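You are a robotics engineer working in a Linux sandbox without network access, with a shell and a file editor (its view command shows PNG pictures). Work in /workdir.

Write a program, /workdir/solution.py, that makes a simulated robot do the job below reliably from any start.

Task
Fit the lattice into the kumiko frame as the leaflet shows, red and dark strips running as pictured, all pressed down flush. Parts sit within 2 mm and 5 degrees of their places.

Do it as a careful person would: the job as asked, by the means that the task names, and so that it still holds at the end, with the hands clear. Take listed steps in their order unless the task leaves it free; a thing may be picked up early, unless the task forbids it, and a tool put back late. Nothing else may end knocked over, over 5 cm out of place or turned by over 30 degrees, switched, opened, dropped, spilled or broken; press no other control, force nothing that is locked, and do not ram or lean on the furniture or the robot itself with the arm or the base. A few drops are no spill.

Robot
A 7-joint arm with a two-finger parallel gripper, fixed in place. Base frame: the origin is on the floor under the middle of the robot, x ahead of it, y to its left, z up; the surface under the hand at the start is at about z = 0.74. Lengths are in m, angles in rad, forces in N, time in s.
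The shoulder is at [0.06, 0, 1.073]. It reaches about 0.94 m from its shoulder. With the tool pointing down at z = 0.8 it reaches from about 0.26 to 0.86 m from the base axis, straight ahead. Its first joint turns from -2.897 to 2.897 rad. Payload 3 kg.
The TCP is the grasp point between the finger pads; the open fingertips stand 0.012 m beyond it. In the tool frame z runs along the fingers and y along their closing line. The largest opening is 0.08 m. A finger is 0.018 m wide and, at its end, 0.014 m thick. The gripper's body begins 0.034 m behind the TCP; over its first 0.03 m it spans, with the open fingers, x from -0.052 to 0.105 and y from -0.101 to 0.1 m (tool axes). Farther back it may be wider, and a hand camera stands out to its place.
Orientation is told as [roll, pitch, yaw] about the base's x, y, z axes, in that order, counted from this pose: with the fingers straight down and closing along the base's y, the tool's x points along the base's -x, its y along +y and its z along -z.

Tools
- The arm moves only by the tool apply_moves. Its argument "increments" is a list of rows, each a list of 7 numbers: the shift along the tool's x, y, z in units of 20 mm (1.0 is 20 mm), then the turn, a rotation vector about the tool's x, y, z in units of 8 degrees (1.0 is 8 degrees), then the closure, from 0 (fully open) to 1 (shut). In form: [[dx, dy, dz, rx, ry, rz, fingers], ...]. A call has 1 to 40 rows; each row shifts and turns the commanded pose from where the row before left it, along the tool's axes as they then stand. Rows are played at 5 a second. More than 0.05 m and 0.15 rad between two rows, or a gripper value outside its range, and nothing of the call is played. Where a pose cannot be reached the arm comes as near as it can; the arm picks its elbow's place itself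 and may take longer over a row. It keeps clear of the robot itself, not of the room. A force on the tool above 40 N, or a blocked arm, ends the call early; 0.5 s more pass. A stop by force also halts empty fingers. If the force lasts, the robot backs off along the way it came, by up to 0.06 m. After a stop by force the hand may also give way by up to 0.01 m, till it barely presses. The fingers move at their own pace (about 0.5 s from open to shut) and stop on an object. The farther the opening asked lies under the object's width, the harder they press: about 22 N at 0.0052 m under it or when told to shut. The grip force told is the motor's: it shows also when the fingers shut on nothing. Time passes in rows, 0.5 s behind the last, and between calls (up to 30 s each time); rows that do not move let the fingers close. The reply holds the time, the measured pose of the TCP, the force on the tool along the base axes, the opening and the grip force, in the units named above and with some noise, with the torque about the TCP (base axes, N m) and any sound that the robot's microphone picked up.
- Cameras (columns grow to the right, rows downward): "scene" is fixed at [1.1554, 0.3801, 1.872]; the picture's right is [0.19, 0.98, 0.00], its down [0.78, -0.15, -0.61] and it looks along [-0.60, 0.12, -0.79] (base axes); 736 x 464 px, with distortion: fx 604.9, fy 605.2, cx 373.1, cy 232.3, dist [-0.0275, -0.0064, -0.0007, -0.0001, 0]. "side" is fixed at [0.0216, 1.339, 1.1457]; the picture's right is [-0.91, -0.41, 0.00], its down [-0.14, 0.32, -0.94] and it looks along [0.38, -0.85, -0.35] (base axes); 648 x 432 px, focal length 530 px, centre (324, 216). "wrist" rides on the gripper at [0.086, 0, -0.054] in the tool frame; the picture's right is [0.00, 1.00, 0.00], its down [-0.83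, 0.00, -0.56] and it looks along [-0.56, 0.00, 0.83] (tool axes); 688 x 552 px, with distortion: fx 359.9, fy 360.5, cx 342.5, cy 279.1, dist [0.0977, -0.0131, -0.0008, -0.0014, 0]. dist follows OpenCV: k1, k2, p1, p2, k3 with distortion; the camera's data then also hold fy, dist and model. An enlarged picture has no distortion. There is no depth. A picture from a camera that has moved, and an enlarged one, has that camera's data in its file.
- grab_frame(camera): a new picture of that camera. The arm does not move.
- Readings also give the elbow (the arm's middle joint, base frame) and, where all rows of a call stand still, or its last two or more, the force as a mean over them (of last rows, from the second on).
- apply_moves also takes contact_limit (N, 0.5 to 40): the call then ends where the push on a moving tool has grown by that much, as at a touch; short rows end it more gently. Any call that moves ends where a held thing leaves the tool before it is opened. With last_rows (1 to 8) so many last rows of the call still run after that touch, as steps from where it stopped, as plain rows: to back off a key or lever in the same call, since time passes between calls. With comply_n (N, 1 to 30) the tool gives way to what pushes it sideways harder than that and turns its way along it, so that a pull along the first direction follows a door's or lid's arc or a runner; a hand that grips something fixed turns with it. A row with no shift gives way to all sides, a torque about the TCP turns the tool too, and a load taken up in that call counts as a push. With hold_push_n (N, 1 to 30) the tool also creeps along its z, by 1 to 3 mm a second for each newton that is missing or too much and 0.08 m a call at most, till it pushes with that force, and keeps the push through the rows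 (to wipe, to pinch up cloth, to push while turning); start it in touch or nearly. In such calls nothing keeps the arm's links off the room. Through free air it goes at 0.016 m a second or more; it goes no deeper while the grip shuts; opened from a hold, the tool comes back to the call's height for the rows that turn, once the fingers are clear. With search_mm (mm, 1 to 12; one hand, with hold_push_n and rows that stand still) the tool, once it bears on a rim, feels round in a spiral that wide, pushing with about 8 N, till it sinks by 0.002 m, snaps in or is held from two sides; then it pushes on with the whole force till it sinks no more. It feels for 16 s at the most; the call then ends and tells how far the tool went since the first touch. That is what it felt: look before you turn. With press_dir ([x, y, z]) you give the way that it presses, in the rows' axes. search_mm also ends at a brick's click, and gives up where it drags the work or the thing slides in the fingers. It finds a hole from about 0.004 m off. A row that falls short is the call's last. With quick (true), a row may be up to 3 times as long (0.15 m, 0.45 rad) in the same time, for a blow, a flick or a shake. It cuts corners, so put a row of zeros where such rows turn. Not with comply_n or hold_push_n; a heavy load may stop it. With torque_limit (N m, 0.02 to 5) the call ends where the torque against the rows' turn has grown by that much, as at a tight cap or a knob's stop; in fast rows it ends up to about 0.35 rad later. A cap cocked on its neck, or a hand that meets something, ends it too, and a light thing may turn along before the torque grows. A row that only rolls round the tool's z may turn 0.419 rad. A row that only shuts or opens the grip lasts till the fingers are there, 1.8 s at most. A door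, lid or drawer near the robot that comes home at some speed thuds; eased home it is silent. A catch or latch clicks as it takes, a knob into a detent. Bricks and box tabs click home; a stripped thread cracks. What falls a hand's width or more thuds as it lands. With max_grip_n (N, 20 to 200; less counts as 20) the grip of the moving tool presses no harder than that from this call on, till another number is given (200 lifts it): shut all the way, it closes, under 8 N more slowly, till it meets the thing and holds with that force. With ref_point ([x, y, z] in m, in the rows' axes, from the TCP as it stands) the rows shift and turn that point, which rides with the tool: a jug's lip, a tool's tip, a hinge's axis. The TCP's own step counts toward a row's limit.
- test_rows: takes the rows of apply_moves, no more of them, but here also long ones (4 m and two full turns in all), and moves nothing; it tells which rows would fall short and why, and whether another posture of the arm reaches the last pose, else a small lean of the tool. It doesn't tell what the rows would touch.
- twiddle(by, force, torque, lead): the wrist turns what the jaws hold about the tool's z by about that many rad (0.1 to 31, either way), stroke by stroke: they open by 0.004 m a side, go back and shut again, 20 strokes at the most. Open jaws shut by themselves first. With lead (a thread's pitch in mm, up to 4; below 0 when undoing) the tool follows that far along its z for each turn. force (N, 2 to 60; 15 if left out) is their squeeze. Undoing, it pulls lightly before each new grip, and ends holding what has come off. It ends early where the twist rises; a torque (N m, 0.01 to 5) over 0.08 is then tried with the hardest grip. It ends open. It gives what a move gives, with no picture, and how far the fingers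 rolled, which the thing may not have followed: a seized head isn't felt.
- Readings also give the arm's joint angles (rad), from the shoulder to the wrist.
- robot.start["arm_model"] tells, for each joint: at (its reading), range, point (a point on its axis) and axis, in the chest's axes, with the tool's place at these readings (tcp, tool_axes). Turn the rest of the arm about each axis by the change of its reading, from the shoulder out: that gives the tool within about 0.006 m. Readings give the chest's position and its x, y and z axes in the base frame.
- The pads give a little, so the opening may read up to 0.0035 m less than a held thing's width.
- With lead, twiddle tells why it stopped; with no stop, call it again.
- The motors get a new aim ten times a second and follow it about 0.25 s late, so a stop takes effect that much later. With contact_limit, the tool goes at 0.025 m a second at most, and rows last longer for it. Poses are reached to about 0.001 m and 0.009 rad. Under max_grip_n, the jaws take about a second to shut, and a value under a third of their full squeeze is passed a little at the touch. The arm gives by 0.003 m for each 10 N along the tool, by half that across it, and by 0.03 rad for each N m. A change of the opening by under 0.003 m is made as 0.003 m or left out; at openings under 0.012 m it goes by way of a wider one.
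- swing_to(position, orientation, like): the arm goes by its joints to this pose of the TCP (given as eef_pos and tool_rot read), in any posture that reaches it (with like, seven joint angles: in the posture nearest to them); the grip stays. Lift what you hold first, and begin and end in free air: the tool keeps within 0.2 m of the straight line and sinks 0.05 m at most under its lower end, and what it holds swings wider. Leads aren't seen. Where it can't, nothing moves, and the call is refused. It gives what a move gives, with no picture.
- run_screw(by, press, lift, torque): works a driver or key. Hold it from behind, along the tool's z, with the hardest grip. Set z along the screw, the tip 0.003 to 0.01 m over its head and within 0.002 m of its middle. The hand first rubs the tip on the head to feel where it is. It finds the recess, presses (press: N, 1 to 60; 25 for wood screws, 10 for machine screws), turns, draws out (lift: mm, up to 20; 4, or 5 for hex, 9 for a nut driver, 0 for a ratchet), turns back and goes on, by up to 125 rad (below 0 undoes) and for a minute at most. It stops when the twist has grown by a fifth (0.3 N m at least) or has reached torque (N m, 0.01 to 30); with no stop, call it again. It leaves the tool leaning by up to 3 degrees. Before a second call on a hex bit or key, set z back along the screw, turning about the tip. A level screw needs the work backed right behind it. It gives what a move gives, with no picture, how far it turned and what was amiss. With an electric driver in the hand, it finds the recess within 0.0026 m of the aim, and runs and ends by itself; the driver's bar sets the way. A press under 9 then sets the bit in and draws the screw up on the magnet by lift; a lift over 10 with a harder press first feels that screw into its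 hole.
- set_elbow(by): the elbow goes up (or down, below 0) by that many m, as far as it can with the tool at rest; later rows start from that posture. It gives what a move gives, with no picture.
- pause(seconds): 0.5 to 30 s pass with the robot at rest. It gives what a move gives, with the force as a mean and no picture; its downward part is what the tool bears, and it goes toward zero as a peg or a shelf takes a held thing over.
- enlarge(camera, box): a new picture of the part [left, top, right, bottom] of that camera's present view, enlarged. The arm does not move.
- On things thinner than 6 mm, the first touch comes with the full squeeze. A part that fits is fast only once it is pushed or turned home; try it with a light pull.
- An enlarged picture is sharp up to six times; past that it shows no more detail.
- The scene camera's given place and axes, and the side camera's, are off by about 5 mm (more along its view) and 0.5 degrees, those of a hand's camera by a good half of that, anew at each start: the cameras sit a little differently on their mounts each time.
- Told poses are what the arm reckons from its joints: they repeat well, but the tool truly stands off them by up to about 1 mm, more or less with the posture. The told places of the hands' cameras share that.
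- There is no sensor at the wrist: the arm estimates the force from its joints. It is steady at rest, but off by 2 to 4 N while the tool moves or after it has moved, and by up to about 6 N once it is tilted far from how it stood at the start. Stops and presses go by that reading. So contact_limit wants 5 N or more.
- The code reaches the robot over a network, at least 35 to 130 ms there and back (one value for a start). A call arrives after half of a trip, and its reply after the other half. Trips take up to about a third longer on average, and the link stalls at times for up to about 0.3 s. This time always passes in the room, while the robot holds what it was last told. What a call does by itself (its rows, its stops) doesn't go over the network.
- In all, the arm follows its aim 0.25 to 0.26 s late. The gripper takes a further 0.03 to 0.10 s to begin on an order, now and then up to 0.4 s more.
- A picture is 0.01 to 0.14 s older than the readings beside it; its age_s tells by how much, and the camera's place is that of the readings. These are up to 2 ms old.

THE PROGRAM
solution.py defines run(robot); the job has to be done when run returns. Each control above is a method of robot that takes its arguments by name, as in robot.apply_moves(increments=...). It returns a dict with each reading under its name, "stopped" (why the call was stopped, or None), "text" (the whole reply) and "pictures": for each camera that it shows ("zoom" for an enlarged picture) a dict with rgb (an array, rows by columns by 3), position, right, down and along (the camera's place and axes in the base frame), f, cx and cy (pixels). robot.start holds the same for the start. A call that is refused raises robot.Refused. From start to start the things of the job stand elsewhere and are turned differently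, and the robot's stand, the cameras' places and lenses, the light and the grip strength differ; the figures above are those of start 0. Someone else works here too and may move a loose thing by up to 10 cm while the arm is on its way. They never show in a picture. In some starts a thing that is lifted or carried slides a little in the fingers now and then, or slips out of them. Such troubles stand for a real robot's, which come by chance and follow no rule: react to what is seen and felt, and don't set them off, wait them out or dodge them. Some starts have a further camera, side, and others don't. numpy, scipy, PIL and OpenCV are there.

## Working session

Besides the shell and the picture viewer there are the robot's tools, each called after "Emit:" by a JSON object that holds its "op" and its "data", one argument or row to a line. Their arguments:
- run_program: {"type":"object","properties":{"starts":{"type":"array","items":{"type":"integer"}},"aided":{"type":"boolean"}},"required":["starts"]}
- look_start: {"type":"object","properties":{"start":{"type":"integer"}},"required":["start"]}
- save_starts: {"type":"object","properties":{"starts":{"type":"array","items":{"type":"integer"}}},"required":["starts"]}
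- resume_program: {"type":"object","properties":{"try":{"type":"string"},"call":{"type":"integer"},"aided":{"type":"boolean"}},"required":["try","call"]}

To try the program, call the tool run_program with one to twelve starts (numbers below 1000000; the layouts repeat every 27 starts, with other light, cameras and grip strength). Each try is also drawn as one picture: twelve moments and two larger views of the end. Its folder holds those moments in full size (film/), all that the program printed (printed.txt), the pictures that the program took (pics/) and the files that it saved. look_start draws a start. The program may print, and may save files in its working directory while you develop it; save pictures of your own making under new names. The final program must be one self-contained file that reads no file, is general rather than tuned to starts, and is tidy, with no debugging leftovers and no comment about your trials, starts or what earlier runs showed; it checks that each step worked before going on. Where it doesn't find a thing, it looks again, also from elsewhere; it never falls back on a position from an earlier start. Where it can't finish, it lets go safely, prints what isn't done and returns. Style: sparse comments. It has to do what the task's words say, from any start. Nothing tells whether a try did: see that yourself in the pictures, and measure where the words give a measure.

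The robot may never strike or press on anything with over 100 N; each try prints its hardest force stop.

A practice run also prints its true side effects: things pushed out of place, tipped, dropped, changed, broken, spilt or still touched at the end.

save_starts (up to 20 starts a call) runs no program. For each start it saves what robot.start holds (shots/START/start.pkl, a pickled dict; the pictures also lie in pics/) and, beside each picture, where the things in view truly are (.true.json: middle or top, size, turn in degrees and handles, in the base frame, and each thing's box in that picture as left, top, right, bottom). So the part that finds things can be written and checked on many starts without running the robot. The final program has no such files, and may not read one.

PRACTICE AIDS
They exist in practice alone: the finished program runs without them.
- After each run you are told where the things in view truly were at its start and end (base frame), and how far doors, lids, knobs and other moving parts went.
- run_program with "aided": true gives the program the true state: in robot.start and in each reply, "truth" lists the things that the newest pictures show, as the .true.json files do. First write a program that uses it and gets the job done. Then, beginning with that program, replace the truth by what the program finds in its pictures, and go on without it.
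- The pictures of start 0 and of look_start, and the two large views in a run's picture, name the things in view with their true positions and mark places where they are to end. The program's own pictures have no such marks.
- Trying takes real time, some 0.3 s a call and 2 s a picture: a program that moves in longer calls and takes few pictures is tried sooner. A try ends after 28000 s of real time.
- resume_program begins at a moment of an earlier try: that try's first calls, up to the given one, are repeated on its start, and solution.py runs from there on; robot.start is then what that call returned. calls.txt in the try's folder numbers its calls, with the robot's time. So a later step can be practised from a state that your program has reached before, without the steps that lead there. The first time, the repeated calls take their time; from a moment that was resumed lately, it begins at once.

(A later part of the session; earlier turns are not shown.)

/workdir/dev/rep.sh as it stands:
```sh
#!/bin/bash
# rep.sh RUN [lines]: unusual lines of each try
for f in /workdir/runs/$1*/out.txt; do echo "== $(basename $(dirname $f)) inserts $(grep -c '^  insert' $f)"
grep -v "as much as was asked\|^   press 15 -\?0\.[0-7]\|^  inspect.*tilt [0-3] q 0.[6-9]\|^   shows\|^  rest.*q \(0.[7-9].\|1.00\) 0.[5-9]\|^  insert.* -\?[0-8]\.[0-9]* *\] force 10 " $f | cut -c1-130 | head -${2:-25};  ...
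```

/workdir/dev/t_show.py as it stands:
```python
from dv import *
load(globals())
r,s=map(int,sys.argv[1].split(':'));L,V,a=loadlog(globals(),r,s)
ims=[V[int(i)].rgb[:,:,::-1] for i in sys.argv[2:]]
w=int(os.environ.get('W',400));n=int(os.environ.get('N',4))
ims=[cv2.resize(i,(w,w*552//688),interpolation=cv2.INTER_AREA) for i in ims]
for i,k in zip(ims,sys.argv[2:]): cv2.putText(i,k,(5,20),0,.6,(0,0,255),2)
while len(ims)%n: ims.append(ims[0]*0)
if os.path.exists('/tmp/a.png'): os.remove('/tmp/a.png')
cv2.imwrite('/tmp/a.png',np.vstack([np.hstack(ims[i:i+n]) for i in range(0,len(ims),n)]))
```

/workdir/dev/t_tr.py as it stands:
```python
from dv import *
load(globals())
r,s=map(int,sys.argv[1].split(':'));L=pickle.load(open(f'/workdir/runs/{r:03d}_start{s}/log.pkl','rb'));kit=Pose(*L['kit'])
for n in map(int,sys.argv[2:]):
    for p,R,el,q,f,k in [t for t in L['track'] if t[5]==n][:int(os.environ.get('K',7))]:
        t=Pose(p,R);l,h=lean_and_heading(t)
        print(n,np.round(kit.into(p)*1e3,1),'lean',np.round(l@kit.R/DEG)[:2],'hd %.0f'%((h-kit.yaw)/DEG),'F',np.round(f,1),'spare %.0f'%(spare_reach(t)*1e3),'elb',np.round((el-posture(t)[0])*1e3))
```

Emit:
{"op": "run_program", "data": {
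  "starts": [12,16,4,6,22,3,13,7],
  "aided": true
}}

```text
start 12: the program ran to its end; ended at 1191 s after 832 calls; force stops 0; side effects: none; picture: runs/024_start12/film.png
truly, at the start (base frame, m): long lattice bar middle [0.646, 0.083, 0.756], turned 170.0 degrees; short lattice bar middle [0.278, 0.518, 0.756], turned 134.0 degrees; long lattice bar middle [0.668, 0.187, 0.756], turned 134.0 degrees; short lattice bar middle [0.282, 0.578, 0.756], turned -29.0 degrees; red padauk strip middle [0.661, 0.272, 0.756], turned 139.0 degrees; dark walnut strip middle [0.369, 0.403, 0.756], turned 98.0 degrees; red padauk strip middle [0.668, 0.305, 0.756], turned 144.0 degrees; dark walnut strip middle [0.359, 0.709, 0.756], turned 118.0 degrees; red padauk strip middle [0.853, 0.173, 0.756], turned 12.0 degrees; dark walnut strip middle [0.285, 0.68, 0.756], turned 132.0 degrees; red padauk strip middle [0.842, 0.319, 0.756], turned -83.0 degrees; dark walnut strip middle [0.492, 0.662, 0.756], turned -61.0 degrees; red padauk strip middle [0.781, 0.216, 0.756], turned -54.0 degrees; dark walnut strip middle [0.374, 0.752, 0.756], turned -50.0 degrees; kumiko leaflet middle [0.345, 0.219, 0.873], turned 134.0 degrees; oak kumiko frame middle [0.544, 0.424, 0.758], turned 135.0 degrees
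truly, at the end (base frame, m): long lattice bar middle [0.565, 0.445, 0.759], turned 135.0 degrees; short lattice bar middle [0.525, 0.445, 0.759], turned 45.0 degrees; long lattice bar middle [0.525, 0.405, 0.759], turned 135.0 degrees; short lattice bar middle [0.565, 0.405, 0.759], turned -135.0 degrees; red padauk strip middle [0.466, 0.425, 0.759], turned 180.0 degrees; dark walnut strip middle [0.624, 0.425, 0.759], turned 90.0 degrees; red padauk strip middle [0.545, 0.425, 0.759], turned 0.0 degrees; dark walnut strip middle [0.545, 0.425, 0.759], turned 90.0 degrees; red padauk strip middle [0.545, 0.504, 0.759], turned 90.0 degrees; dark walnut strip middle [0.466, 0.425, 0.759], turned 90.0 degrees; red padauk strip middle [0.624, 0.425, 0.759], turned 179.0 degrees; dark walnut strip middle [0.545, 0.504, 0.759], turned 0.0 degrees; red padauk strip middle [0.545, 0.346, 0.759], turned -90.0 degrees; dark walnut strip middle [0.545, 0.346, 0.759], turned 180.0 degrees; oak kumiko frame middle [0.545, 0.425, 0.758], turned 135.0 degrees; kumiko kit board middle [0.538, 0.417, 0.748], turned 135.0 degrees

start 16: the program ran to its end; ended at 1219 s after 877 calls; force stops 1, the hardest at 40 N; side effects: none; picture: runs/024_start16/film.png
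truly, at the start (base frame, m): long lattice bar middle [0.837, 0.19, 0.756], turned -89.0 degrees; short lattice bar middle [0.832, -0.409, 0.756], turned -84.0 degrees; long lattice bar middle [0.795, 0.19, 0.756], turned -91.0 degrees; short lattice bar middle [0.788, -0.279, 0.756], turned 82.0 degrees; red padauk strip middle [0.898, 0.176, 0.749], turned 33.0 degrees; dark walnut strip middle [0.874, -0.296, 0.756], turned 105.0 degrees; red padauk strip middle [0.707, 0.09, 0.756], turned 80.0 degrees; dark walnut strip middle [0.685, -0.363, 0.756], turned 4.0 degrees; red padauk strip middle [0.633, 0.159, 0.756], turned 139.0 degrees; dark walnut strip middle [0.546, -0.35, 0.748], turned -137.0 degrees; red padauk strip middle [0.69, 0.334, 0.756], turned 10.0 degrees; dark walnut strip middle [0.67, -0.398, 0.756], turned 18.0 degrees; red padauk strip middle [0.568, 0.056, 0.756], turned -39.0 degrees; dark walnut strip middle [0.606, -0.268, 0.756], turned -64.0 degrees; oak kumiko frame middle [0.715, -0.065, 0.758], turned -90.0 degrees
truly, at the end (base frame, m): long lattice bar middle [0.744, -0.064, 0.759], turned -90.0 degrees; short lattice bar middle [0.716, -0.036, 0.759], turned 180.0 degrees; long lattice bar middle [0.688, -0.064, 0.759], turned -90.0 degrees; short lattice bar middle [0.716, -0.092, 0.759], turned 0.0 degrees; red padauk strip middle [0.66, -0.12, 0.759], turned 45.0 degrees; dark walnut strip middle [0.66, -0.008, 0.759], turned -135.0 degrees; red padauk strip middle [0.66, -0.008, 0.759], turned -45.0 degrees; dark walnut strip middle [0.772, -0.12, 0.759], turned 45.0 degrees; red padauk strip middle [0.772, -0.009, 0.759], turned 45.0 degrees; dark walnut strip middle [0.66, -0.12, 0.759], turned 135.0 degrees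; red padauk strip middle [0.771, -0.12, 0.759], turned -45.0 degrees; dark walnut strip middle [0.716, -0.064, 0.759], turned 45.0 degrees; red padauk strip middle [0.716, -0.064, 0.759], turned 135.0 degrees; dark walnut strip middle [0.772, -0.009, 0.759], turned -45.0 degrees; oak kumiko frame middle [0.716, -0.064, 0.758], turned -90.0 degrees; kumiko kit board middle [0.725, -0.064, 0.748], turned -90.0 degrees

start 4: the program ran to its end; ended at 1220 s after 835 calls; force stops 1, the hardest at 40 N; side effects: none; picture: runs/024_start4/film.png
truly, at the start (base frame, m): long lattice bar middle [0.828, 0.068, 0.756], turned -93.0 degrees; short lattice bar middle [0.613, -0.34, 0.756], turned 90.0 degrees; long lattice bar middle [0.79, -0.034, 0.756], turned 91.0 degrees; short lattice bar middle [0.745, -0.32, 0.756], turned -89.0 degrees; red padauk strip middle [0.847, 0.237, 0.754], turned 178.0 degrees; dark walnut strip middle [0.846, -0.308, 0.749], turned 137.0 degrees; red padauk strip middle [0.685, 0.223, 0.756], turned 109.0 degrees; dark walnut strip middle [0.524, -0.285, 0.756], turned 129.0 degrees; red padauk strip middle [0.639, 0.303, 0.756], turned -156.0 degrees; dark walnut strip middle [0.531, -0.346, 0.756], turned -166.0 degrees; red padauk strip middle [0.555, 0.159, 0.756], turned 93.0 degrees; dark walnut strip middle [0.715, -0.388, 0.756], turned 94.0 degrees; red padauk strip middle [0.529, 0.169, 0.756], turned 86.0 degrees; dark walnut strip middle [0.716, -0.444, 0.756], turned 171.0 degrees; oak kumiko frame middle [0.665, -0.065, 0.758], turned -90.0 degrees; kumiko kit board middle [0.675, -0.065, 0.748], turned -90.0 degrees
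truly, at the end (base frame, m): long lattice bar middle [0.694, -0.065, 0.759], turned 90.0 degrees; short lattice bar middle [0.666, -0.093, 0.759], turned 0.0 degrees; long lattice bar middle [0.638, -0.065, 0.759], turned 90.0 degrees; short lattice bar middle [0.666, -0.037, 0.759], turned 180.0 degrees; red padauk strip middle [0.61, -0.121, 0.759], turned -134.0 degrees; dark walnut strip middle [0.61, -0.121, 0.759], turned 135.0 degrees; red padauk strip middle [0.722, -0.009, 0.759], turned 45.0 degrees; dark walnut strip middle [0.61, -0.009, 0.759], turned -135.0 degrees; red padauk strip middle [0.61, -0.009, 0.759], turned 135.0 degrees; dark walnut strip middle [0.722, -0.01, 0.759], turned 135.0 degrees; red padauk strip middle [0.666, -0.065, 0.759], turned -45.0 degrees; dark walnut strip middle [0.666, -0.065, 0.759], turned 45.0 degrees; red padauk strip middle [0.722, -0.121, 0.759], turned -45.0 degrees; dark walnut strip middle [0.722, -0.121, 0.759], turned -135.0 degrees; oak kumiko frame middle [0.666, -0.065, 0.758], turned -90.0 degrees; kumiko kit board middle [0.675, -0.065, 0.748], turned -90.0 degrees

start 6: the program ran to its end; ended at 1044 s after 706 calls; force stops 0; side effects: none; picture: runs/024_start6/film.png
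truly, at the start (base frame, m): long lattice bar middle [0.837, 0.24, 0.756], turned -89.0 degrees; short lattice bar middle [0.728, -0.27, 0.756], turned 79.0 degrees; long lattice bar middle [0.875, -0.057, 0.756], turned 86.0 degrees; short lattice bar middle [0.795, -0.27, 0.756], turned -89.0 degrees; red padauk strip middle [0.762, 0.187, 0.756], turned -75.0 degrees; dark walnut strip middle [0.863, -0.313, 0.756], turned 92.0 degrees; red padauk strip middle [0.836, 0.074, 0.756], turned -94.0 degrees; dark walnut strip middle [0.684, -0.396, 0.756], turned -163.0 degrees; red padauk strip middle [0.657, 0.125, 0.756], turned 31.0 degrees; dark walnut strip middle [0.655, -0.179, 0.756], turned 169.0 degrees; red padauk strip middle [0.648, 0.256, 0.756], turned 1.0 degrees; dark walnut strip middle [0.627, -0.288, 0.756], turned 170.0 degrees; red padauk strip middle [0.607, 0.211, 0.756], turned -56.0 degrees; dark walnut strip middle [0.601, -0.241, 0.756], turned -33.0 degrees
truly, at the end (base frame, m): long lattice bar middle [0.744, -0.016, 0.759], turned -90.0 degrees; short lattice bar middle [0.716, -0.043, 0.759], turned 0.0 degrees; long lattice bar middle [0.688, -0.015, 0.759], turned 90.0 degrees; short lattice bar middle [0.716, 0.012, 0.759], turned 180.0 degrees; red padauk strip middle [0.772, -0.071, 0.759], turned 135.0 degrees; dark walnut strip middle [0.66, -0.072, 0.759], turned -45.0 degrees; red padauk strip middle [0.66, -0.071, 0.759], turned -135.0 degrees; dark walnut strip middle [0.66, 0.041, 0.759], turned -135.0 degrees; red padauk strip middle [0.772, 0.04, 0.759], turned 45.0 degrees; dark walnut strip middle [0.772, 0.04, 0.759], turned -45.0 degrees; red padauk strip middle [0.716, -0.015, 0.759], turned -45.0 degrees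; dark walnut strip middle [0.772, -0.071, 0.759], turned -135.0 degrees; red padauk strip middle [0.66, 0.041, 0.759], turned -45.0 degrees; dark walnut strip middle [0.716, -0.015, 0.759], turned 45.0 degrees; oak kumiko frame middle [0.716, -0.016, 0.758], turned -90.0 degrees; kumiko kit board middle [0.725, -0.015, 0.748], turned -90.0 degrees

start 22: the program ran to its end; ended at 1113 s after 812 calls; force stops 1, the hardest at 40 N; side effects: none; picture: runs/024_start22/film.png
truly, at the start (base frame, m): long lattice bar middle [0.852, 0.187, 0.755], turned -22.0 degrees; short lattice bar middle [0.711, -0.31, 0.756], turned 179.0 degrees; long lattice bar middle [0.745, 0.14, 0.756], turned -91.0 degrees; short lattice bar middle [0.643, -0.238, 0.756], turned 178.0 degrees; red padauk strip middle [0.67, 0.011, 0.756], turned 2.0 degrees; dark walnut strip middle [0.497, -0.389, 0.748], turned -56.0 degrees; red padauk strip middle [0.652, 0.053, 0.756], turned -12.0 degrees; dark walnut strip middle [0.724, -0.37, 0.756], turned 120.0 degrees; red padauk strip middle [0.56, 0.037, 0.756], turned 140.0 degrees; dark walnut strip middle [0.653, -0.503, 0.756], turned 72.0 degrees; red padauk strip middle [0.701, 0.282, 0.756], turned -58.0 degrees; dark walnut strip middle [0.661, -0.415, 0.756], turned -33.0 degrees; red padauk strip middle [0.621, 0.186, 0.756], turned -76.0 degrees; dark walnut strip middle [0.582, -0.387, 0.756], turned 78.0 degrees; oak kumiko frame middle [0.665, -0.115, 0.758], turned -90.0 degrees; kumiko kit board middle [0.675, -0.115, 0.748], turned -90.0 degrees
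truly, at the end (base frame, m): long lattice bar middle [0.694, -0.115, 0.759], turned 90.0 degrees; short lattice bar middle [0.666, -0.087, 0.759], turned -180.0 degrees; long lattice bar middle [0.638, -0.115, 0.759], turned -90.0 degrees; short lattice bar middle [0.666, -0.143, 0.759], turned -180.0 degrees; red padauk strip middle [0.61, -0.171, 0.759], turned 45.0 degrees; dark walnut strip middle [0.61, -0.171, 0.759], turned -45.0 degrees; red padauk strip middle [0.722, -0.171, 0.759], turned -45.0 degrees; dark walnut strip middle [0.666, -0.115, 0.759], turned -135.0 degrees; red padauk strip middle [0.61, -0.059, 0.759], turned 135.0 degrees; dark walnut strip middle [0.61, -0.059, 0.759], turned 45.0 degrees; red padauk strip middle [0.666, -0.115, 0.759], turned 135.0 degrees; dark walnut strip middle [0.722, -0.171, 0.759], turned 45.0 degrees; red padauk strip middle [0.722, -0.059, 0.759], turned -135.0 degrees; dark walnut strip middle [0.722, -0.059, 0.759], turned -45.0 degrees; oak kumiko frame middle [0.666, -0.115, 0.758], turned -90.0 degrees; kumiko kit board middle [0.675, -0.115, 0.748], turned -90.0 degrees

start 3: the program ran to its end; ended at 1135 s after 795 calls; force stops 0; side effects: none; picture: runs/024_start3/film.png
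truly, at the start (base frame, m): long lattice bar middle [0.612, 0.084, 0.755], turned -136.0 degrees; short lattice bar middle [0.201, 0.51, 0.749], turned -28.0 degrees; long lattice bar middle [0.655, 0.216, 0.756], turned 143.0 degrees; short lattice bar middle [0.264, 0.57, 0.756], turned 116.0 degrees; red padauk strip middle [0.581, 0.176, 0.756], turned -30.0 degrees; dark walnut strip middle [0.424, 0.494, 0.756], turned 29.0 degrees; red padauk strip middle [0.723, 0.243, 0.756], turned -132.0 degrees; dark walnut strip middle [0.293, 0.67, 0.756], turned -82.0 degrees; red padauk strip middle [0.759, 0.105, 0.756], turned -86.0 degrees; dark walnut strip middle [0.341, 0.453, 0.756], turned -50.0 degrees; red padauk strip middle [0.851, 0.18, 0.756], turned 108.0 degrees; dark walnut strip middle [0.477, 0.66, 0.756], turned -82.0 degrees; red padauk strip middle [0.714, 0.373, 0.756], turned -143.0 degrees; dark walnut strip middle [0.373, 0.627, 0.756], turned -64.0 degrees; kumiko leaflet middle [0.347, 0.211, 0.873], turned 137.0 degrees
truly, at the end (base frame, m): long lattice bar middle [0.525, 0.405, 0.759], turned -45.0 degrees; short lattice bar middle [0.525, 0.445, 0.759], turned -135.0 degrees; long lattice bar middle [0.565, 0.445, 0.759], turned 135.0 degrees; short lattice bar middle [0.565, 0.405, 0.759], turned 45.0 degrees; red padauk strip middle [0.545, 0.504, 0.759], turned 90.0 degrees; dark walnut strip middle [0.624, 0.425, 0.759], turned 90.0 degrees; red padauk strip middle [0.545, 0.346, 0.759], turned -90.0 degrees; dark walnut strip middle [0.545, 0.346, 0.759], turned -180.0 degrees; red padauk strip middle [0.466, 0.425, 0.759], turned 0.0 degrees; dark walnut strip middle [0.545, 0.504, 0.759], turned 0.0 degrees; red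 padauk strip middle [0.624, 0.425, 0.759], turned 0.0 degrees; dark walnut strip middle [0.466, 0.425, 0.759], turned -90.0 degrees; red padauk strip middle [0.545, 0.425, 0.759], turned 180.0 degrees; dark walnut strip middle [0.545, 0.425, 0.759], turned -90.0 degrees; oak kumiko frame middle [0.545, 0.425, 0.758], turned 135.0 degrees; kumiko kit board middle [0.538, 0.417, 0.748], turned 135.0 degrees

start 13: the program ran to its end; ended at 694 s after 465 calls; force stops 0; side effects: none; picture: runs/024_start13/film.png
truly, at the start (base frame, m): long lattice bar middle [0.568, 0.228, 0.756], turned 136.0 degrees; short lattice bar middle [0.135, 0.638, 0.756], turned 117.0 degrees; long lattice bar middle [0.598, 0.258, 0.756], turned 133.0 degrees; short lattice bar middle [0.225, 0.628, 0.756], turned 127.0 degrees; red padauk strip middle [0.686, 0.288, 0.756], turned 35.0 degrees; dark walnut strip middle [0.336, 0.586, 0.756], turned 122.0 degrees; red padauk strip middle [0.474, 0.3, 0.756], turned 55.0 degrees; dark walnut strip middle [0.331, 0.653, 0.756], turned -79.0 degrees; red padauk strip middle [0.626, 0.406, 0.756], turned 84.0 degrees; dark walnut strip middle [0.207, 0.756, 0.756], turned -95.0 degrees; red padauk strip middle [0.775, 0.429, 0.742], turned -59.0 degrees; dark walnut strip middle [0.291, 0.807, 0.756], turned 9.0 degrees; red padauk strip middle [0.714, 0.183, 0.756], turned -106.0 degrees; dark walnut strip middle [0.393, 0.728, 0.756], turned -7.0 degrees; kumiko leaflet middle [0.26, 0.303, 0.873], turned 136.0 degrees
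truly, at the end (base frame, m): long lattice bar middle [0.647, 0.286, 0.774], turned 135.0 degrees; short lattice bar middle [0.647, 0.325, 0.774], turned 45.0 degrees; long lattice bar middle [0.686, 0.325, 0.774], turned 135.0 degrees; short lattice bar middle [0.686, 0.285, 0.774], turned 45.0 degrees; red padauk strip middle [0.688, 0.289, 0.756], turned 35.0 degrees; dark walnut strip middle [0.336, 0.586, 0.756], turned 122.0 degrees; red padauk strip middle [0.474, 0.3, 0.756], turned 55.0 degrees; dark walnut strip middle [0.331, 0.653, 0.756], turned -79.0 degrees; red padauk strip middle [0.627, 0.408, 0.756], turned 84.0 degrees; dark walnut strip middle [0.207, 0.756, 0.756], turned -95.0 degrees; red padauk strip middle [0.775, 0.429, 0.742], turned -59.0 degrees; dark walnut strip middle [0.292, 0.808, 0.756], turned 9.0 degrees; red padauk strip middle [0.721, 0.18, 0.751], turned -105.0 degrees; dark walnut strip middle [0.393, 0.728, 0.756], turned -7.0 degrees; oak kumiko frame middle [0.667, 0.305, 0.773], turned 135.0 degrees; kumiko kit board middle [0.467, 0.488, 0.748], turned 135.0 degrees

start 7: the program ran to its end; ended at 1211 s after 868 calls; force stops 0; side effects: none; picture: runs/024_start7/film.png
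truly, at the start (base frame, m): long lattice bar middle [0.665, 0.076, 0.756], turned 117.0 degrees; short lattice bar middle [0.278, 0.518, 0.756], turned 134.0 degrees; long lattice bar middle [0.668, 0.187, 0.756], turned 134.0 degrees; short lattice bar middle [0.308, 0.548, 0.756], turned 136.0 degrees; red padauk strip middle [0.416, 0.322, 0.756], turned -50.0 degrees; dark walnut strip middle [0.38, 0.742, 0.756], turned -94.0 degrees; red padauk strip middle [0.529, 0.256, 0.756], turned -57.0 degrees; dark walnut strip middle [0.448, 0.578, 0.756], turned 89.0 degrees; red padauk strip middle [0.81, 0.14, 0.756], turned 53.0 degrees; dark walnut strip middle [0.501, 0.703, 0.748], turned 77.0 degrees; red padauk strip middle [0.805, 0.245, 0.756], turned -115.0 degrees; dark walnut strip middle [0.416, 0.631, 0.756], turned -114.0 degrees; red padauk strip middle [0.709, 0.298, 0.756], turned -136.0 degrees; dark walnut strip middle [0.375, 0.523, 0.756], turned 141.0 degrees; kumiko leaflet middle [0.319, 0.24, 0.873], turned 134.0 degrees
truly, at the end (base frame, m): long lattice bar middle [0.525, 0.405, 0.759], turned 135.0 degrees; short lattice bar middle [0.525, 0.444, 0.759], turned 45.0 degrees; long lattice bar middle [0.564, 0.444, 0.759], turned 135.0 degrees; short lattice bar middle [0.564, 0.405, 0.759], turned 45.0 degrees; red padauk strip middle [0.623, 0.425, 0.759], turned -180.0 degrees; dark walnut strip middle [0.623, 0.425, 0.759], turned -90.0 degrees; red padauk strip middle [0.545, 0.504, 0.759], turned -89.0 degrees; dark walnut strip middle [0.545, 0.346, 0.759], turned 0.0 degrees; red padauk strip middle [0.545, 0.346, 0.759], turned 90.0 degrees; dark walnut strip middle [0.545, 0.504, 0.759], turned 0.0 degrees; red padauk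 strip middle [0.466, 0.425, 0.759], turned 0.0 degrees; dark walnut strip middle [0.465, 0.425, 0.759], turned -90.0 degrees; red padauk strip middle [0.545, 0.425, 0.759], turned -180.0 degrees; dark walnut strip middle [0.544, 0.425, 0.759], turned 90.0 degrees; oak kumiko frame middle [0.544, 0.425, 0.758], turned 135.0 degrees; kumiko kit board middle [0.537, 0.417, 0.748], turned 135.0 degrees
```

```bash
cd /workdir/dev; cut -c1-150 ../runs/024_start13/out.txt | grep -v "^   shows" | head -90
```

```text
survey [2, 2, 5, 6] leaflet [ 18. 192. -27.] 12
  inspect long bar [-255.   80.  -11.] tilt 0 q 0.91 15
  rest 16 q 0.98 0.56 [-0.4  0.1 -0.9] [ 0.2  0.2 -0.1] 0.0055
  insert long bar [ 0.06 -0.38 -0.26] force 10 [42] 17
   press 15 0.73 None
   press 15 0.59 None
  inspect long bar [-255.  122.  -10.] tilt 0 q 0.87 22
  rest 23 q 1.00 0.85 [ 0.1  0.5 -0.1] [-0.3 -0.1 -0. ] 0.0055
  insert long bar [ 0.54 -0.01  0.09] force 10 [77] 24
   press 15 0.43 None
   press 15 0.49 None
  inspect short bar [270.  82. -11.] tilt 0 q 0.89 29
  rest 30 q 0.94 0.94 [ 0.5  0.4 -0.5] [-0.4 -0.4 -0. ] 0.0055
  insert short bar [-0.16  0.23 -0.08] force 10 [113] 31
   press 15 0.22 None
   press 15 0.42 None
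  inspect short bar [341. 138. -11.] tilt 0 q 0.83 36
  rest 37 q 0.99 0.89 [ 0.9  0.5 -0.5] [-0.2 -0.5  0.1] 0.0055
  insert short bar [-0.27  0.11 -3.4 ] force 20 [147] 38
Trying again: the part did not touch the frame. [153] 39
survey [1, 1, 3, 5] leaflet [ 16. 192. -27.] 51
  inspect: no short bar [-256.   88.  -12.] q 0.49 54
Trying again: no short bar is in sight. [192] 54
survey [0, 1, 3, 6] leaflet [ 19. 191. -27.] 64
  inspect: no short bar [-269.   88.  -15.] q 0.46 67
Trying again: no short bar is in sight. [211] 67
survey [0, 1, 3, 6] leaflet [ 21. 191. -27.] 77
  inspect short bar [-271.  -93.   -8.] tilt 29 q 0.47 80
  inspect short bar [-236.  -94.  -10.] tilt 19 q 0.43 83
  inspect: no short bar [-236.  -94.  -10.] q 0.43 86
Trying again: no short bar is in sight. [238] 86
survey [1, 2, 2, 6] leaflet [ 18. 191. -27.] 96
  inspect: no short bar [-371. -130.  -15.] q 0.43 99
  inspect: no short bar [-287.   89.  -16.] q 0.43 102
Trying again: no short bar is in sight. [262] 102
survey [1, 1, 3, 5] leaflet [ 20. 191. -27.] 112
  inspect: no short bar [-288.  -94.  -13.] q 0.47 115
Trying again: no short bar is in sight. [280] 115
survey [1, 0, 3, 5] leaflet [ 18. 193. -27.] 125
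Trying again: no short bar is in sight. [297] 125
survey [1, 2, 3, 5] leaflet [ 16. 190. -27.] 135
  inspect: no short bar [-374.    8.   -7.] q 0.46 138
  inspect: no short bar [-259.   87.   -8.] q 0.44 141
Trying again: no short bar is in sight. [322] 141
Not done: a short bar could not be fitted. Still to fit: short bar, red strip, red strip, red strip, red strip, red strip, dark strip, dark strip, dar
END [324] 693.8
```

```bash
cd /workdir/dev; ./rep.sh 024 40 | awk '/^== /{skip=($2=="024_start13")} !skip'
```

```text
== 024_start12 inserts 14
survey [2, 2, 5, 7] leaflet [ -5. 190. -26.] 12
  stage short bar [ 1. -1.  0.  0.  0.  0.] True
   STOP stopped in row 5: the held thing left the tool; the commande ['rest_on_rim', 'travel', 'go', 'play']
Trying again: stopped on the way: stopped in row 5: the held thing left the tool; the commanded pose is now the measured one. [154
survey [0, 1, 4, 5] leaflet [ -5. 190. -26.] 53
  stage red strip [ 1.     1.    -0.021  0.14  -0.314  0.   ] True
Trying again: no red strip is in sight. [359] 92
survey [0, 1, 1, 5] leaflet [ -3. 190. -26.] 102
  stage red strip [ 1.     1.    -0.011  0.14   0.     0.   ] True
  stage dark strip [ 1.    -1.     0.011  0.     0.157  0.   ] True
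  stage dark strip [ 1.    -1.    -0.011  0.14  -0.157  0.   ] True
  stage dark strip [ 1.    -1.     0.011  0.     0.     0.   ] True
The lattice is fitted and pressed flush.
END [672] 1191.3
== 024_start16 inserts 14
survey [2, 2, 5, 5] leaflet [ -2. 189. -25.] 12
   press 15 1.1 None
   press 25 1.0 None
   press 32 0.8 None
  stage long bar [1.   1.   0.02 0.14 0.   0.  ] True
  inspect long bar [207.  74. -10.] tilt 180 q 0.85 33
  stage short bar [ 1.    -1.    -0.036  0.384  0.157  0.   ] True
Trying again: no short bar is in sight. [177] 44
survey [0, 2, 5, 5] leaflet [  3. 191. -25.] 54
  inspect: no short bar [-202.  301.  -25.] q 0.53 57
   press 15 0.88 None
   press 25 0.48 None
  inspect red strip [-239.  185.  -18.] tilt 97 q 0.83 95
  shove red strip [ 22. -33.  -0.] True
   on top [ 1.7  0.4 -0.5]
   dragged [-0.8  0.   0.4] [0.1, -0.8, 5.4]
  inspect red strip [-218.  155.  -15.] tilt 90 q 0.81 99
  stage red strip [ 2.    -1.     0.021 -0.262  0.     0.   ] True
  inspect red strip [-180.  119.  -15.] tilt 90 q 0.73 103
  stand_up brink [-0.   -0.92 -0.  ] [[36 36]] at [-0.35  0.04 -0.16] 105
   STOP stopped in row 1: the force on the tool passed its limit at  ['stand_up', 'close_on', 'grip', 'play']
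   press 15 0.98 None
   press 25 0.78 None
  insert dark strip [ -0.48  -0.08 -10.06] force 10 [560] 131
  stage dark strip [ 1.     1.     0.021 -0.262 -0.314  0.   ] True
   press 15 0.8 None
  inspect dark strip [ 285. -170.  -19.] tilt 97 q 0.78 147
  stage dark strip [2. 1. 0. 0. 0. 0.] True
  inspect dark strip [270. -89. -15.] tilt 90 q 0.84 151
  stand_up brink [ 0.   -1.17  0.  ] [[20 36]] at [ 0.01  0.1  -1.08] 153
   press 15 0.98 None
   press 25 0.78 None
The lattice is fitted and pressed flush.
END [717] 1218.5
== 024_start22 inserts 14
survey [2, 2, 5, 5] leaflet [ 19. 191. -27.] 12
  inspect long bar [-302.  187.  -12.] tilt 5 q 0.78 22
  stage long bar [ 1.    1.    0.   -0.14  0.    0.  ] True
  shove short bar [ -1. -28.  -0.] False
  stage short bar [1.    1.    0.072 0.    0.    0.   ] True
   STOP stopped in row 4: the held thing left the tool; the commande ['rest_on_rim', 'travel', 'go', 'play']
Trying again: stopped on the way: stopped in row 4: the held thing left the tool; the commanded pose is now the measured one. [228
survey [0, 0, 5, 5] leaflet [ 18. 189. -27.] 68
  stage red strip [ 1.     1.    -0.021  0.     0.     0.   ] True
  inspect dark strip [ 274. -169.  -19.] tilt 100 q 0.74 138
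  stage dark strip [2. 1. 0. 0. 0. 0.] True
  inspect dark strip [270. -90. -15.] tilt 90 q 0.90 142
   STOP stopped in row 1: the force on the tool passed its limit at  ['take', 'close_on', 'grip', 'play']
  stand_up brink [ 0.   -0.18 -0.  ] [[35 35]] at [-0.23 -0.16 -0.38] 144
The lattice is fitted and pressed flush.
END [661] 1113.2
== 024_start3 inserts 15
survey [2, 3, 5, 5] leaflet [-10. 195. -26.] 12
  inspect long bar [-288.  193.  -11.] tilt 5 q 0.80 22
  stage long bar [ 1.    -1.     0.     0.262  0.     0.   ] True
  insert short bar [ -0.63   0.5  -14.53] force 10 [129] 35
  insert short bar [-0.36 -0.03  0.68] force 20 [144] 37
  inspect: no short bar [303. 182. -17.] q 0.78 42
  inspect: no short bar [-215.  235.  -18.] q 0.53 45
Trying again: no short bar is in sight. [161] 45
survey [0, 1, 5, 5] leaflet [ -7. 195. -26.] 55
  inspect short bar [303. 181. -18.] tilt 102 q 0.87 58
  stage short bar [2.    1.    0.    0.384 0.    0.   ] True
  inspect short bar [300. 120. -15.] tilt 90 q 0.93 62
  stand_up brink [-0.   -0.29 -0.  ] [[35 35]] at [ 0.03  0.46 -0.59] 64
  stage red strip [ 1.     1.     0.     0.    -0.157  0.   ] True
   press 15 0.82 None
   press 25 0.72 None
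  stage red strip [ 1.    -1.    -0.021  0.524  0.     0.   ] True
  insert dark strip [-0.39  0.09 -9.59] force 10 [536] 133
  stage dark strip [ 1.    1.    0.   -0.14  0.    0.  ] True
The lattice is fitted and pressed flush.
END [642] 1134.7
== 024_start4 inserts 14
survey [2, 2, 5, 5] leaflet [ -4. 196. -28.] 12
  stage long bar [ 1.     1.     0.     0.    -0.157  0.   ] True
  shove long bar [ -1. -28.   0.] False
  inspect long bar [-134.  136.  -16.] tilt 90 q 0.75 30
  shove long bar [-40.   2.   0.] True
   on top [-0.1 -0.7  0.3]
   dragged [ 0.2 -1.1  0.1] [1.2, -3.3, 4.6]
  inspect long bar [-166.  138.  -15.] tilt 90 q 0.81 34
  stage long bar [ 2.    -1.     0.079 -0.419  0.     0.   ] True
  inspect long bar [-240.   91.  -15.] tilt 90 q 0.73 38
  stand_up brink [ 0.   -0.77  0.  ] [[34 34]] at [-0.14  0.52 -0.03] 40
  insert short bar [-0.66 -0.22  0.23] force 20 [209] 52
  inspect red strip [-301.  185.  -13.] tilt 11 q 0.88 92
  stage red strip [ 1.     1.     0.011 -0.14   0.     0.   ] True
   press 15 6.64 None
   press 25 -0.26 None
  inspect dark strip [244. 180. -17.] tilt 99 q 0.74 131
  shove dark strip [-27. -29.   0.] True
   STOP stopped in row 16: the force on the tool passed its limit at ['<lambda>', 'shove', 'go', 'play']
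   on top [ 0.9  2.3 -2. ]
   dragged [ 0.  -1.5 -2.9] [3.3, -3.0, 3.4]
  inspect dark strip [217. 151. -16.] tilt 90 q 0.85 135
  stage dark strip [ 0.   -1.    0.   -0.14  0.    0.  ] True
  inspect dark strip [211. 120. -16.] tilt 90 q 0.79 139
  stage dark strip [2. 1. 0. 0. 0. 0.] True
  inspect dark strip [209. 121. -16.] tilt 90 q 0.91 143
  stand_up brink [-0.   -0.37 -0.  ] [[35 35]] at [-0.09 -0.16 -0.54] 145
The lattice is fitted and pressed flush.
END [683] 1219.7
== 024_start6 inserts 14
survey [2, 2, 5, 5] leaflet [ 63. 195. -26.] 12
  stage long bar [ 1.     1.     0.079 -0.14   0.314  0.   ] True
  stage long bar [ 1.     1.     0.     0.    -0.157  0.   ] True
  stage red strip [0. 1. 0. 0. 0. 0.] True
  stage dark strip [ 1.     1.     0.011 -0.14  -0.314  0.   ] True
The lattice is fitted and pressed flush.
END [580] 1043.7
== 024_start7 inserts 14
survey [3, 2, 5, 5] leaflet [ 27. 193. -27.] 12
  stage short bar [ 1.    -1.    -0.036  0.     0.     0.   ] True
   STOP stopped in row 4: the held thing left the tool; the commande ['set_down', 'travel', 'go', 'play']
Trying again: stopped on the way: stopped in row 4: the held thing left the tool; the commanded pose is now the measured one. [140
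survey [0, 2, 5, 4] leaflet [ 27. 193. -27.] 47
  stage short bar [ 1.   -1.    0.    0.14  0.    0.  ] True
  stage red strip [ 0.    1.    0.   -0.14  0.    0.  ] True
  stage red strip [ 1.     1.    -0.021  0.     0.157  0.   ] True
  stage dark strip [ 1.   -1.    0.   -0.14  0.    0.  ] True
  inspect dark strip [ 228. -166.  -18.] tilt 96 q 0.86 136
  stage dark strip [ 2.    -1.     0.021 -0.262  0.     0.   ] True
  inspect dark strip [241. -91. -15.] tilt 90 q 0.94 140
  stand_up brink [-0. -0.  0.] [[35 35]] at [ 0.11 -0.06 -1.95] 142
   STOP stopped in row 4: the held thing left the tool; the commande ['stand_up', 'lift', 'go', 'play']
Trying again: the dark strip slipped out. [584] 142
survey [0, 0, 0, 1] leaflet [ 29. 195. -27.] 152
  inspect dark strip [411.  -7. -25.] tilt 90 q 0.73 155
  stage dark strip [ 0.     1.    -0.003  0.     0.     0.   ] True
  inspect dark strip [360.  -0. -16.] tilt 90 q 0.98 159
  stand_up brink [-0.   -0.13 -0.  ] [[34 34]] at [ 0.12 -0.2  -0.55] 161
The lattice is fitted and pressed flush.
END [700] 1211.0
```

```bash
cd /workdir/dev; cut -c1-150 ../runs/024_start16/out.txt | grep -v "^   shows" | sed -n 1,32p; N=3 W=460 python3 t_show.py 024:16 30 31 32 33 34 35; python3 t_tr.py 024:16 105; python3 t_tr.py 024:22 143; python3 t_tr.py 024:4 132
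```

```text
survey [2, 2, 5, 5] leaflet [ -2. 189. -25.] 12
  inspect long bar [-254.   81.  -11.] tilt 0 q 0.90 15
  rest 16 q 0.98 0.87 [-1.1  0.3 -0.5] [ 0.3 -0.2 -0. ] 0.0053
  insert long bar [-0.18 -0.08  0.07] force 10 [50] 17
   press 15 0.66 None
   press 15 1.1 None
   press 25 1.0 None
   press 32 0.8 None
  inspect long bar [-254.  123.  -11.] tilt 0 q 0.86 22
  stage long bar [1.   1.   0.02 0.14 0.   0.  ] True
  inspect long bar [-240.   90.  -11.] tilt 0 q 0.89 26
  rest 27 q 1.00 0.93 [ 0.5  0.4 -0. ] [ 0.5 -0.2 -0.1] 0.0053
  insert long bar [ 0.17 -0.27 -0.33] force 10 [105] 28
   press 15 0.58 None
   press 15 0.72 None
  inspect long bar [207.  74. -10.] tilt 180 q 0.85 33
  inspect short bar [345. 117. -10.] tilt 0 q 0.80 36
  stage short bar [ 1.    -1.    -0.036  0.384  0.157  0.   ] True
  inspect short bar [-210.   90.  -11.] tilt 0 q 0.81 40
  rest 41 q 0.95 0.94 [-0.6  1.  -0.1] [ 0.1  0.  -0.1] 0.0053
  insert short bar [-0.62  0.4  -0.04] force 10 [165] 42
   press 15 0.13 None
   press 15 0.68 None
Trying again: no short bar is in sight. [177] 44
survey [0, 2, 5, 5] leaflet [  3. 191. -25.] 54
  inspect: no short bar [-202.  301.  -25.] q 0.53 57
  inspect short bar [215.  73. -10.] tilt 0 q 0.75 60
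  rest 61 q 0.95 0.67 [-0.2  0.8  0.2] [ 1.   0.  -0.1] 0.0053
  insert short bar [-0.12 -0.18  0.13] force 10 [223] 62
   press 15 0.2 None
   press 15 0.55 None
  inspect red strip [-121. -147.  -11.] tilt 0 q 0.80 67
105 [-401.4   -6.8   -2.4] lean [-0.  0.] hd 90 F [-0.1 -2.4 -0.2] spare 69 elb [-12.  21.  -2.]
105 [-401.6   -6.1   -2.3] lean [-0.  0.] hd 90 F [-0.8 -1.6 -0.9] spare 68 elb [-11.  21.  -2.]
105 [-401.6   -6.    -5.8] lean [-0. -0.] hd 90 F [-0.5 -2.8  0.6] spare 68 elb [-12.  22.  -2.]
105 [-401.6   -6.    -5.9] lean [-0. -0.] hd 90 F [-0.7 -2.6 -0.3] spare 68 elb [-12.  22.  -2.]
105 [-401.6   -5.9   -5.8] lean [-0.  0.] hd 90 F [-1.  -1.8  0.1] spare 67 elb [-11.  21.  -1.]
105 [-401.7   -5.8   -5.1] lean [-0.  0.] hd 90 F [-1.1 -1.6 -0.4] spare 67 elb [-11.  21.  -1.]
105 [-401.8   -6.4   24.1] lean [-0. -0.] hd 90 F [-1.2 -2.4 -1.3] spare 71 elb [-11.  21.  -2.]
143 [269.3 -91.1  12. ] lean [0. 0.] hd 30 F [ 0.1 -1.2  0.4] spare 159 elb [27. 39. -4.]
143 [269.2 -89.8  12. ] lean [0. 0.] hd 30 F [-0.2 -0.9 -0.1] spare 158 elb [28. 39. -5.]
143 [269.6 -89.9  -5.8] lean [0. 0.] hd 30 F [-1.8  1.9  5.8] spare 154 elb [28. 39. -5.]
143 [269.9 -90.5  -5.9] lean [0. 0.] hd 29 F [-0.4 -0.8  0.4] spare 154 elb [28. 39. -5.]
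143 [270.  -89.9  -5.7] lean [0. 0.] hd 29 F [ 0.3 -0.9 -0.6] spare 154 elb [28. 39. -4.]
143 [269.6 -89.9  18.8] lean [0. 0.] hd 29 F [-0.4 -0.8 -1. ] spare 158 elb [28. 39. -5.]
143 [269.8 -89.8  18.8] lean [0. 0.] hd 29 F [-0.3 -0.8 -1.2] spare 158 elb [28. 38. -5.]
132 [237.9 173.1   1.7] lean [11. -4.] hd 99 F [1.4 0.4 1.6] spare 2 elb [-4. -9. -5.]
132 [214.4 143.    0.8] lean [11. -4.] hd 99 F [ 3.3 -3.   3.4] spare 38 elb [-13. -31.  -5.]
132 [213.2 143.2  24.4] lean [11. -4.] hd 99 F [ 1.4 -2.1  0.4] spare 42 elb [-13. -32.  -4.]
132 [213.4 143.5  24.9] lean [11. -4.] hd 99 F [ 0.3 -1.9 -0.5] spare 42 elb [-1. -4. -0.]
132 [189.8  86.5  30. ] lean [  4. -23.] hd 189 F [ 1.  -1.2  1.7] spare 91 elb [-1. -3. -1.]
```

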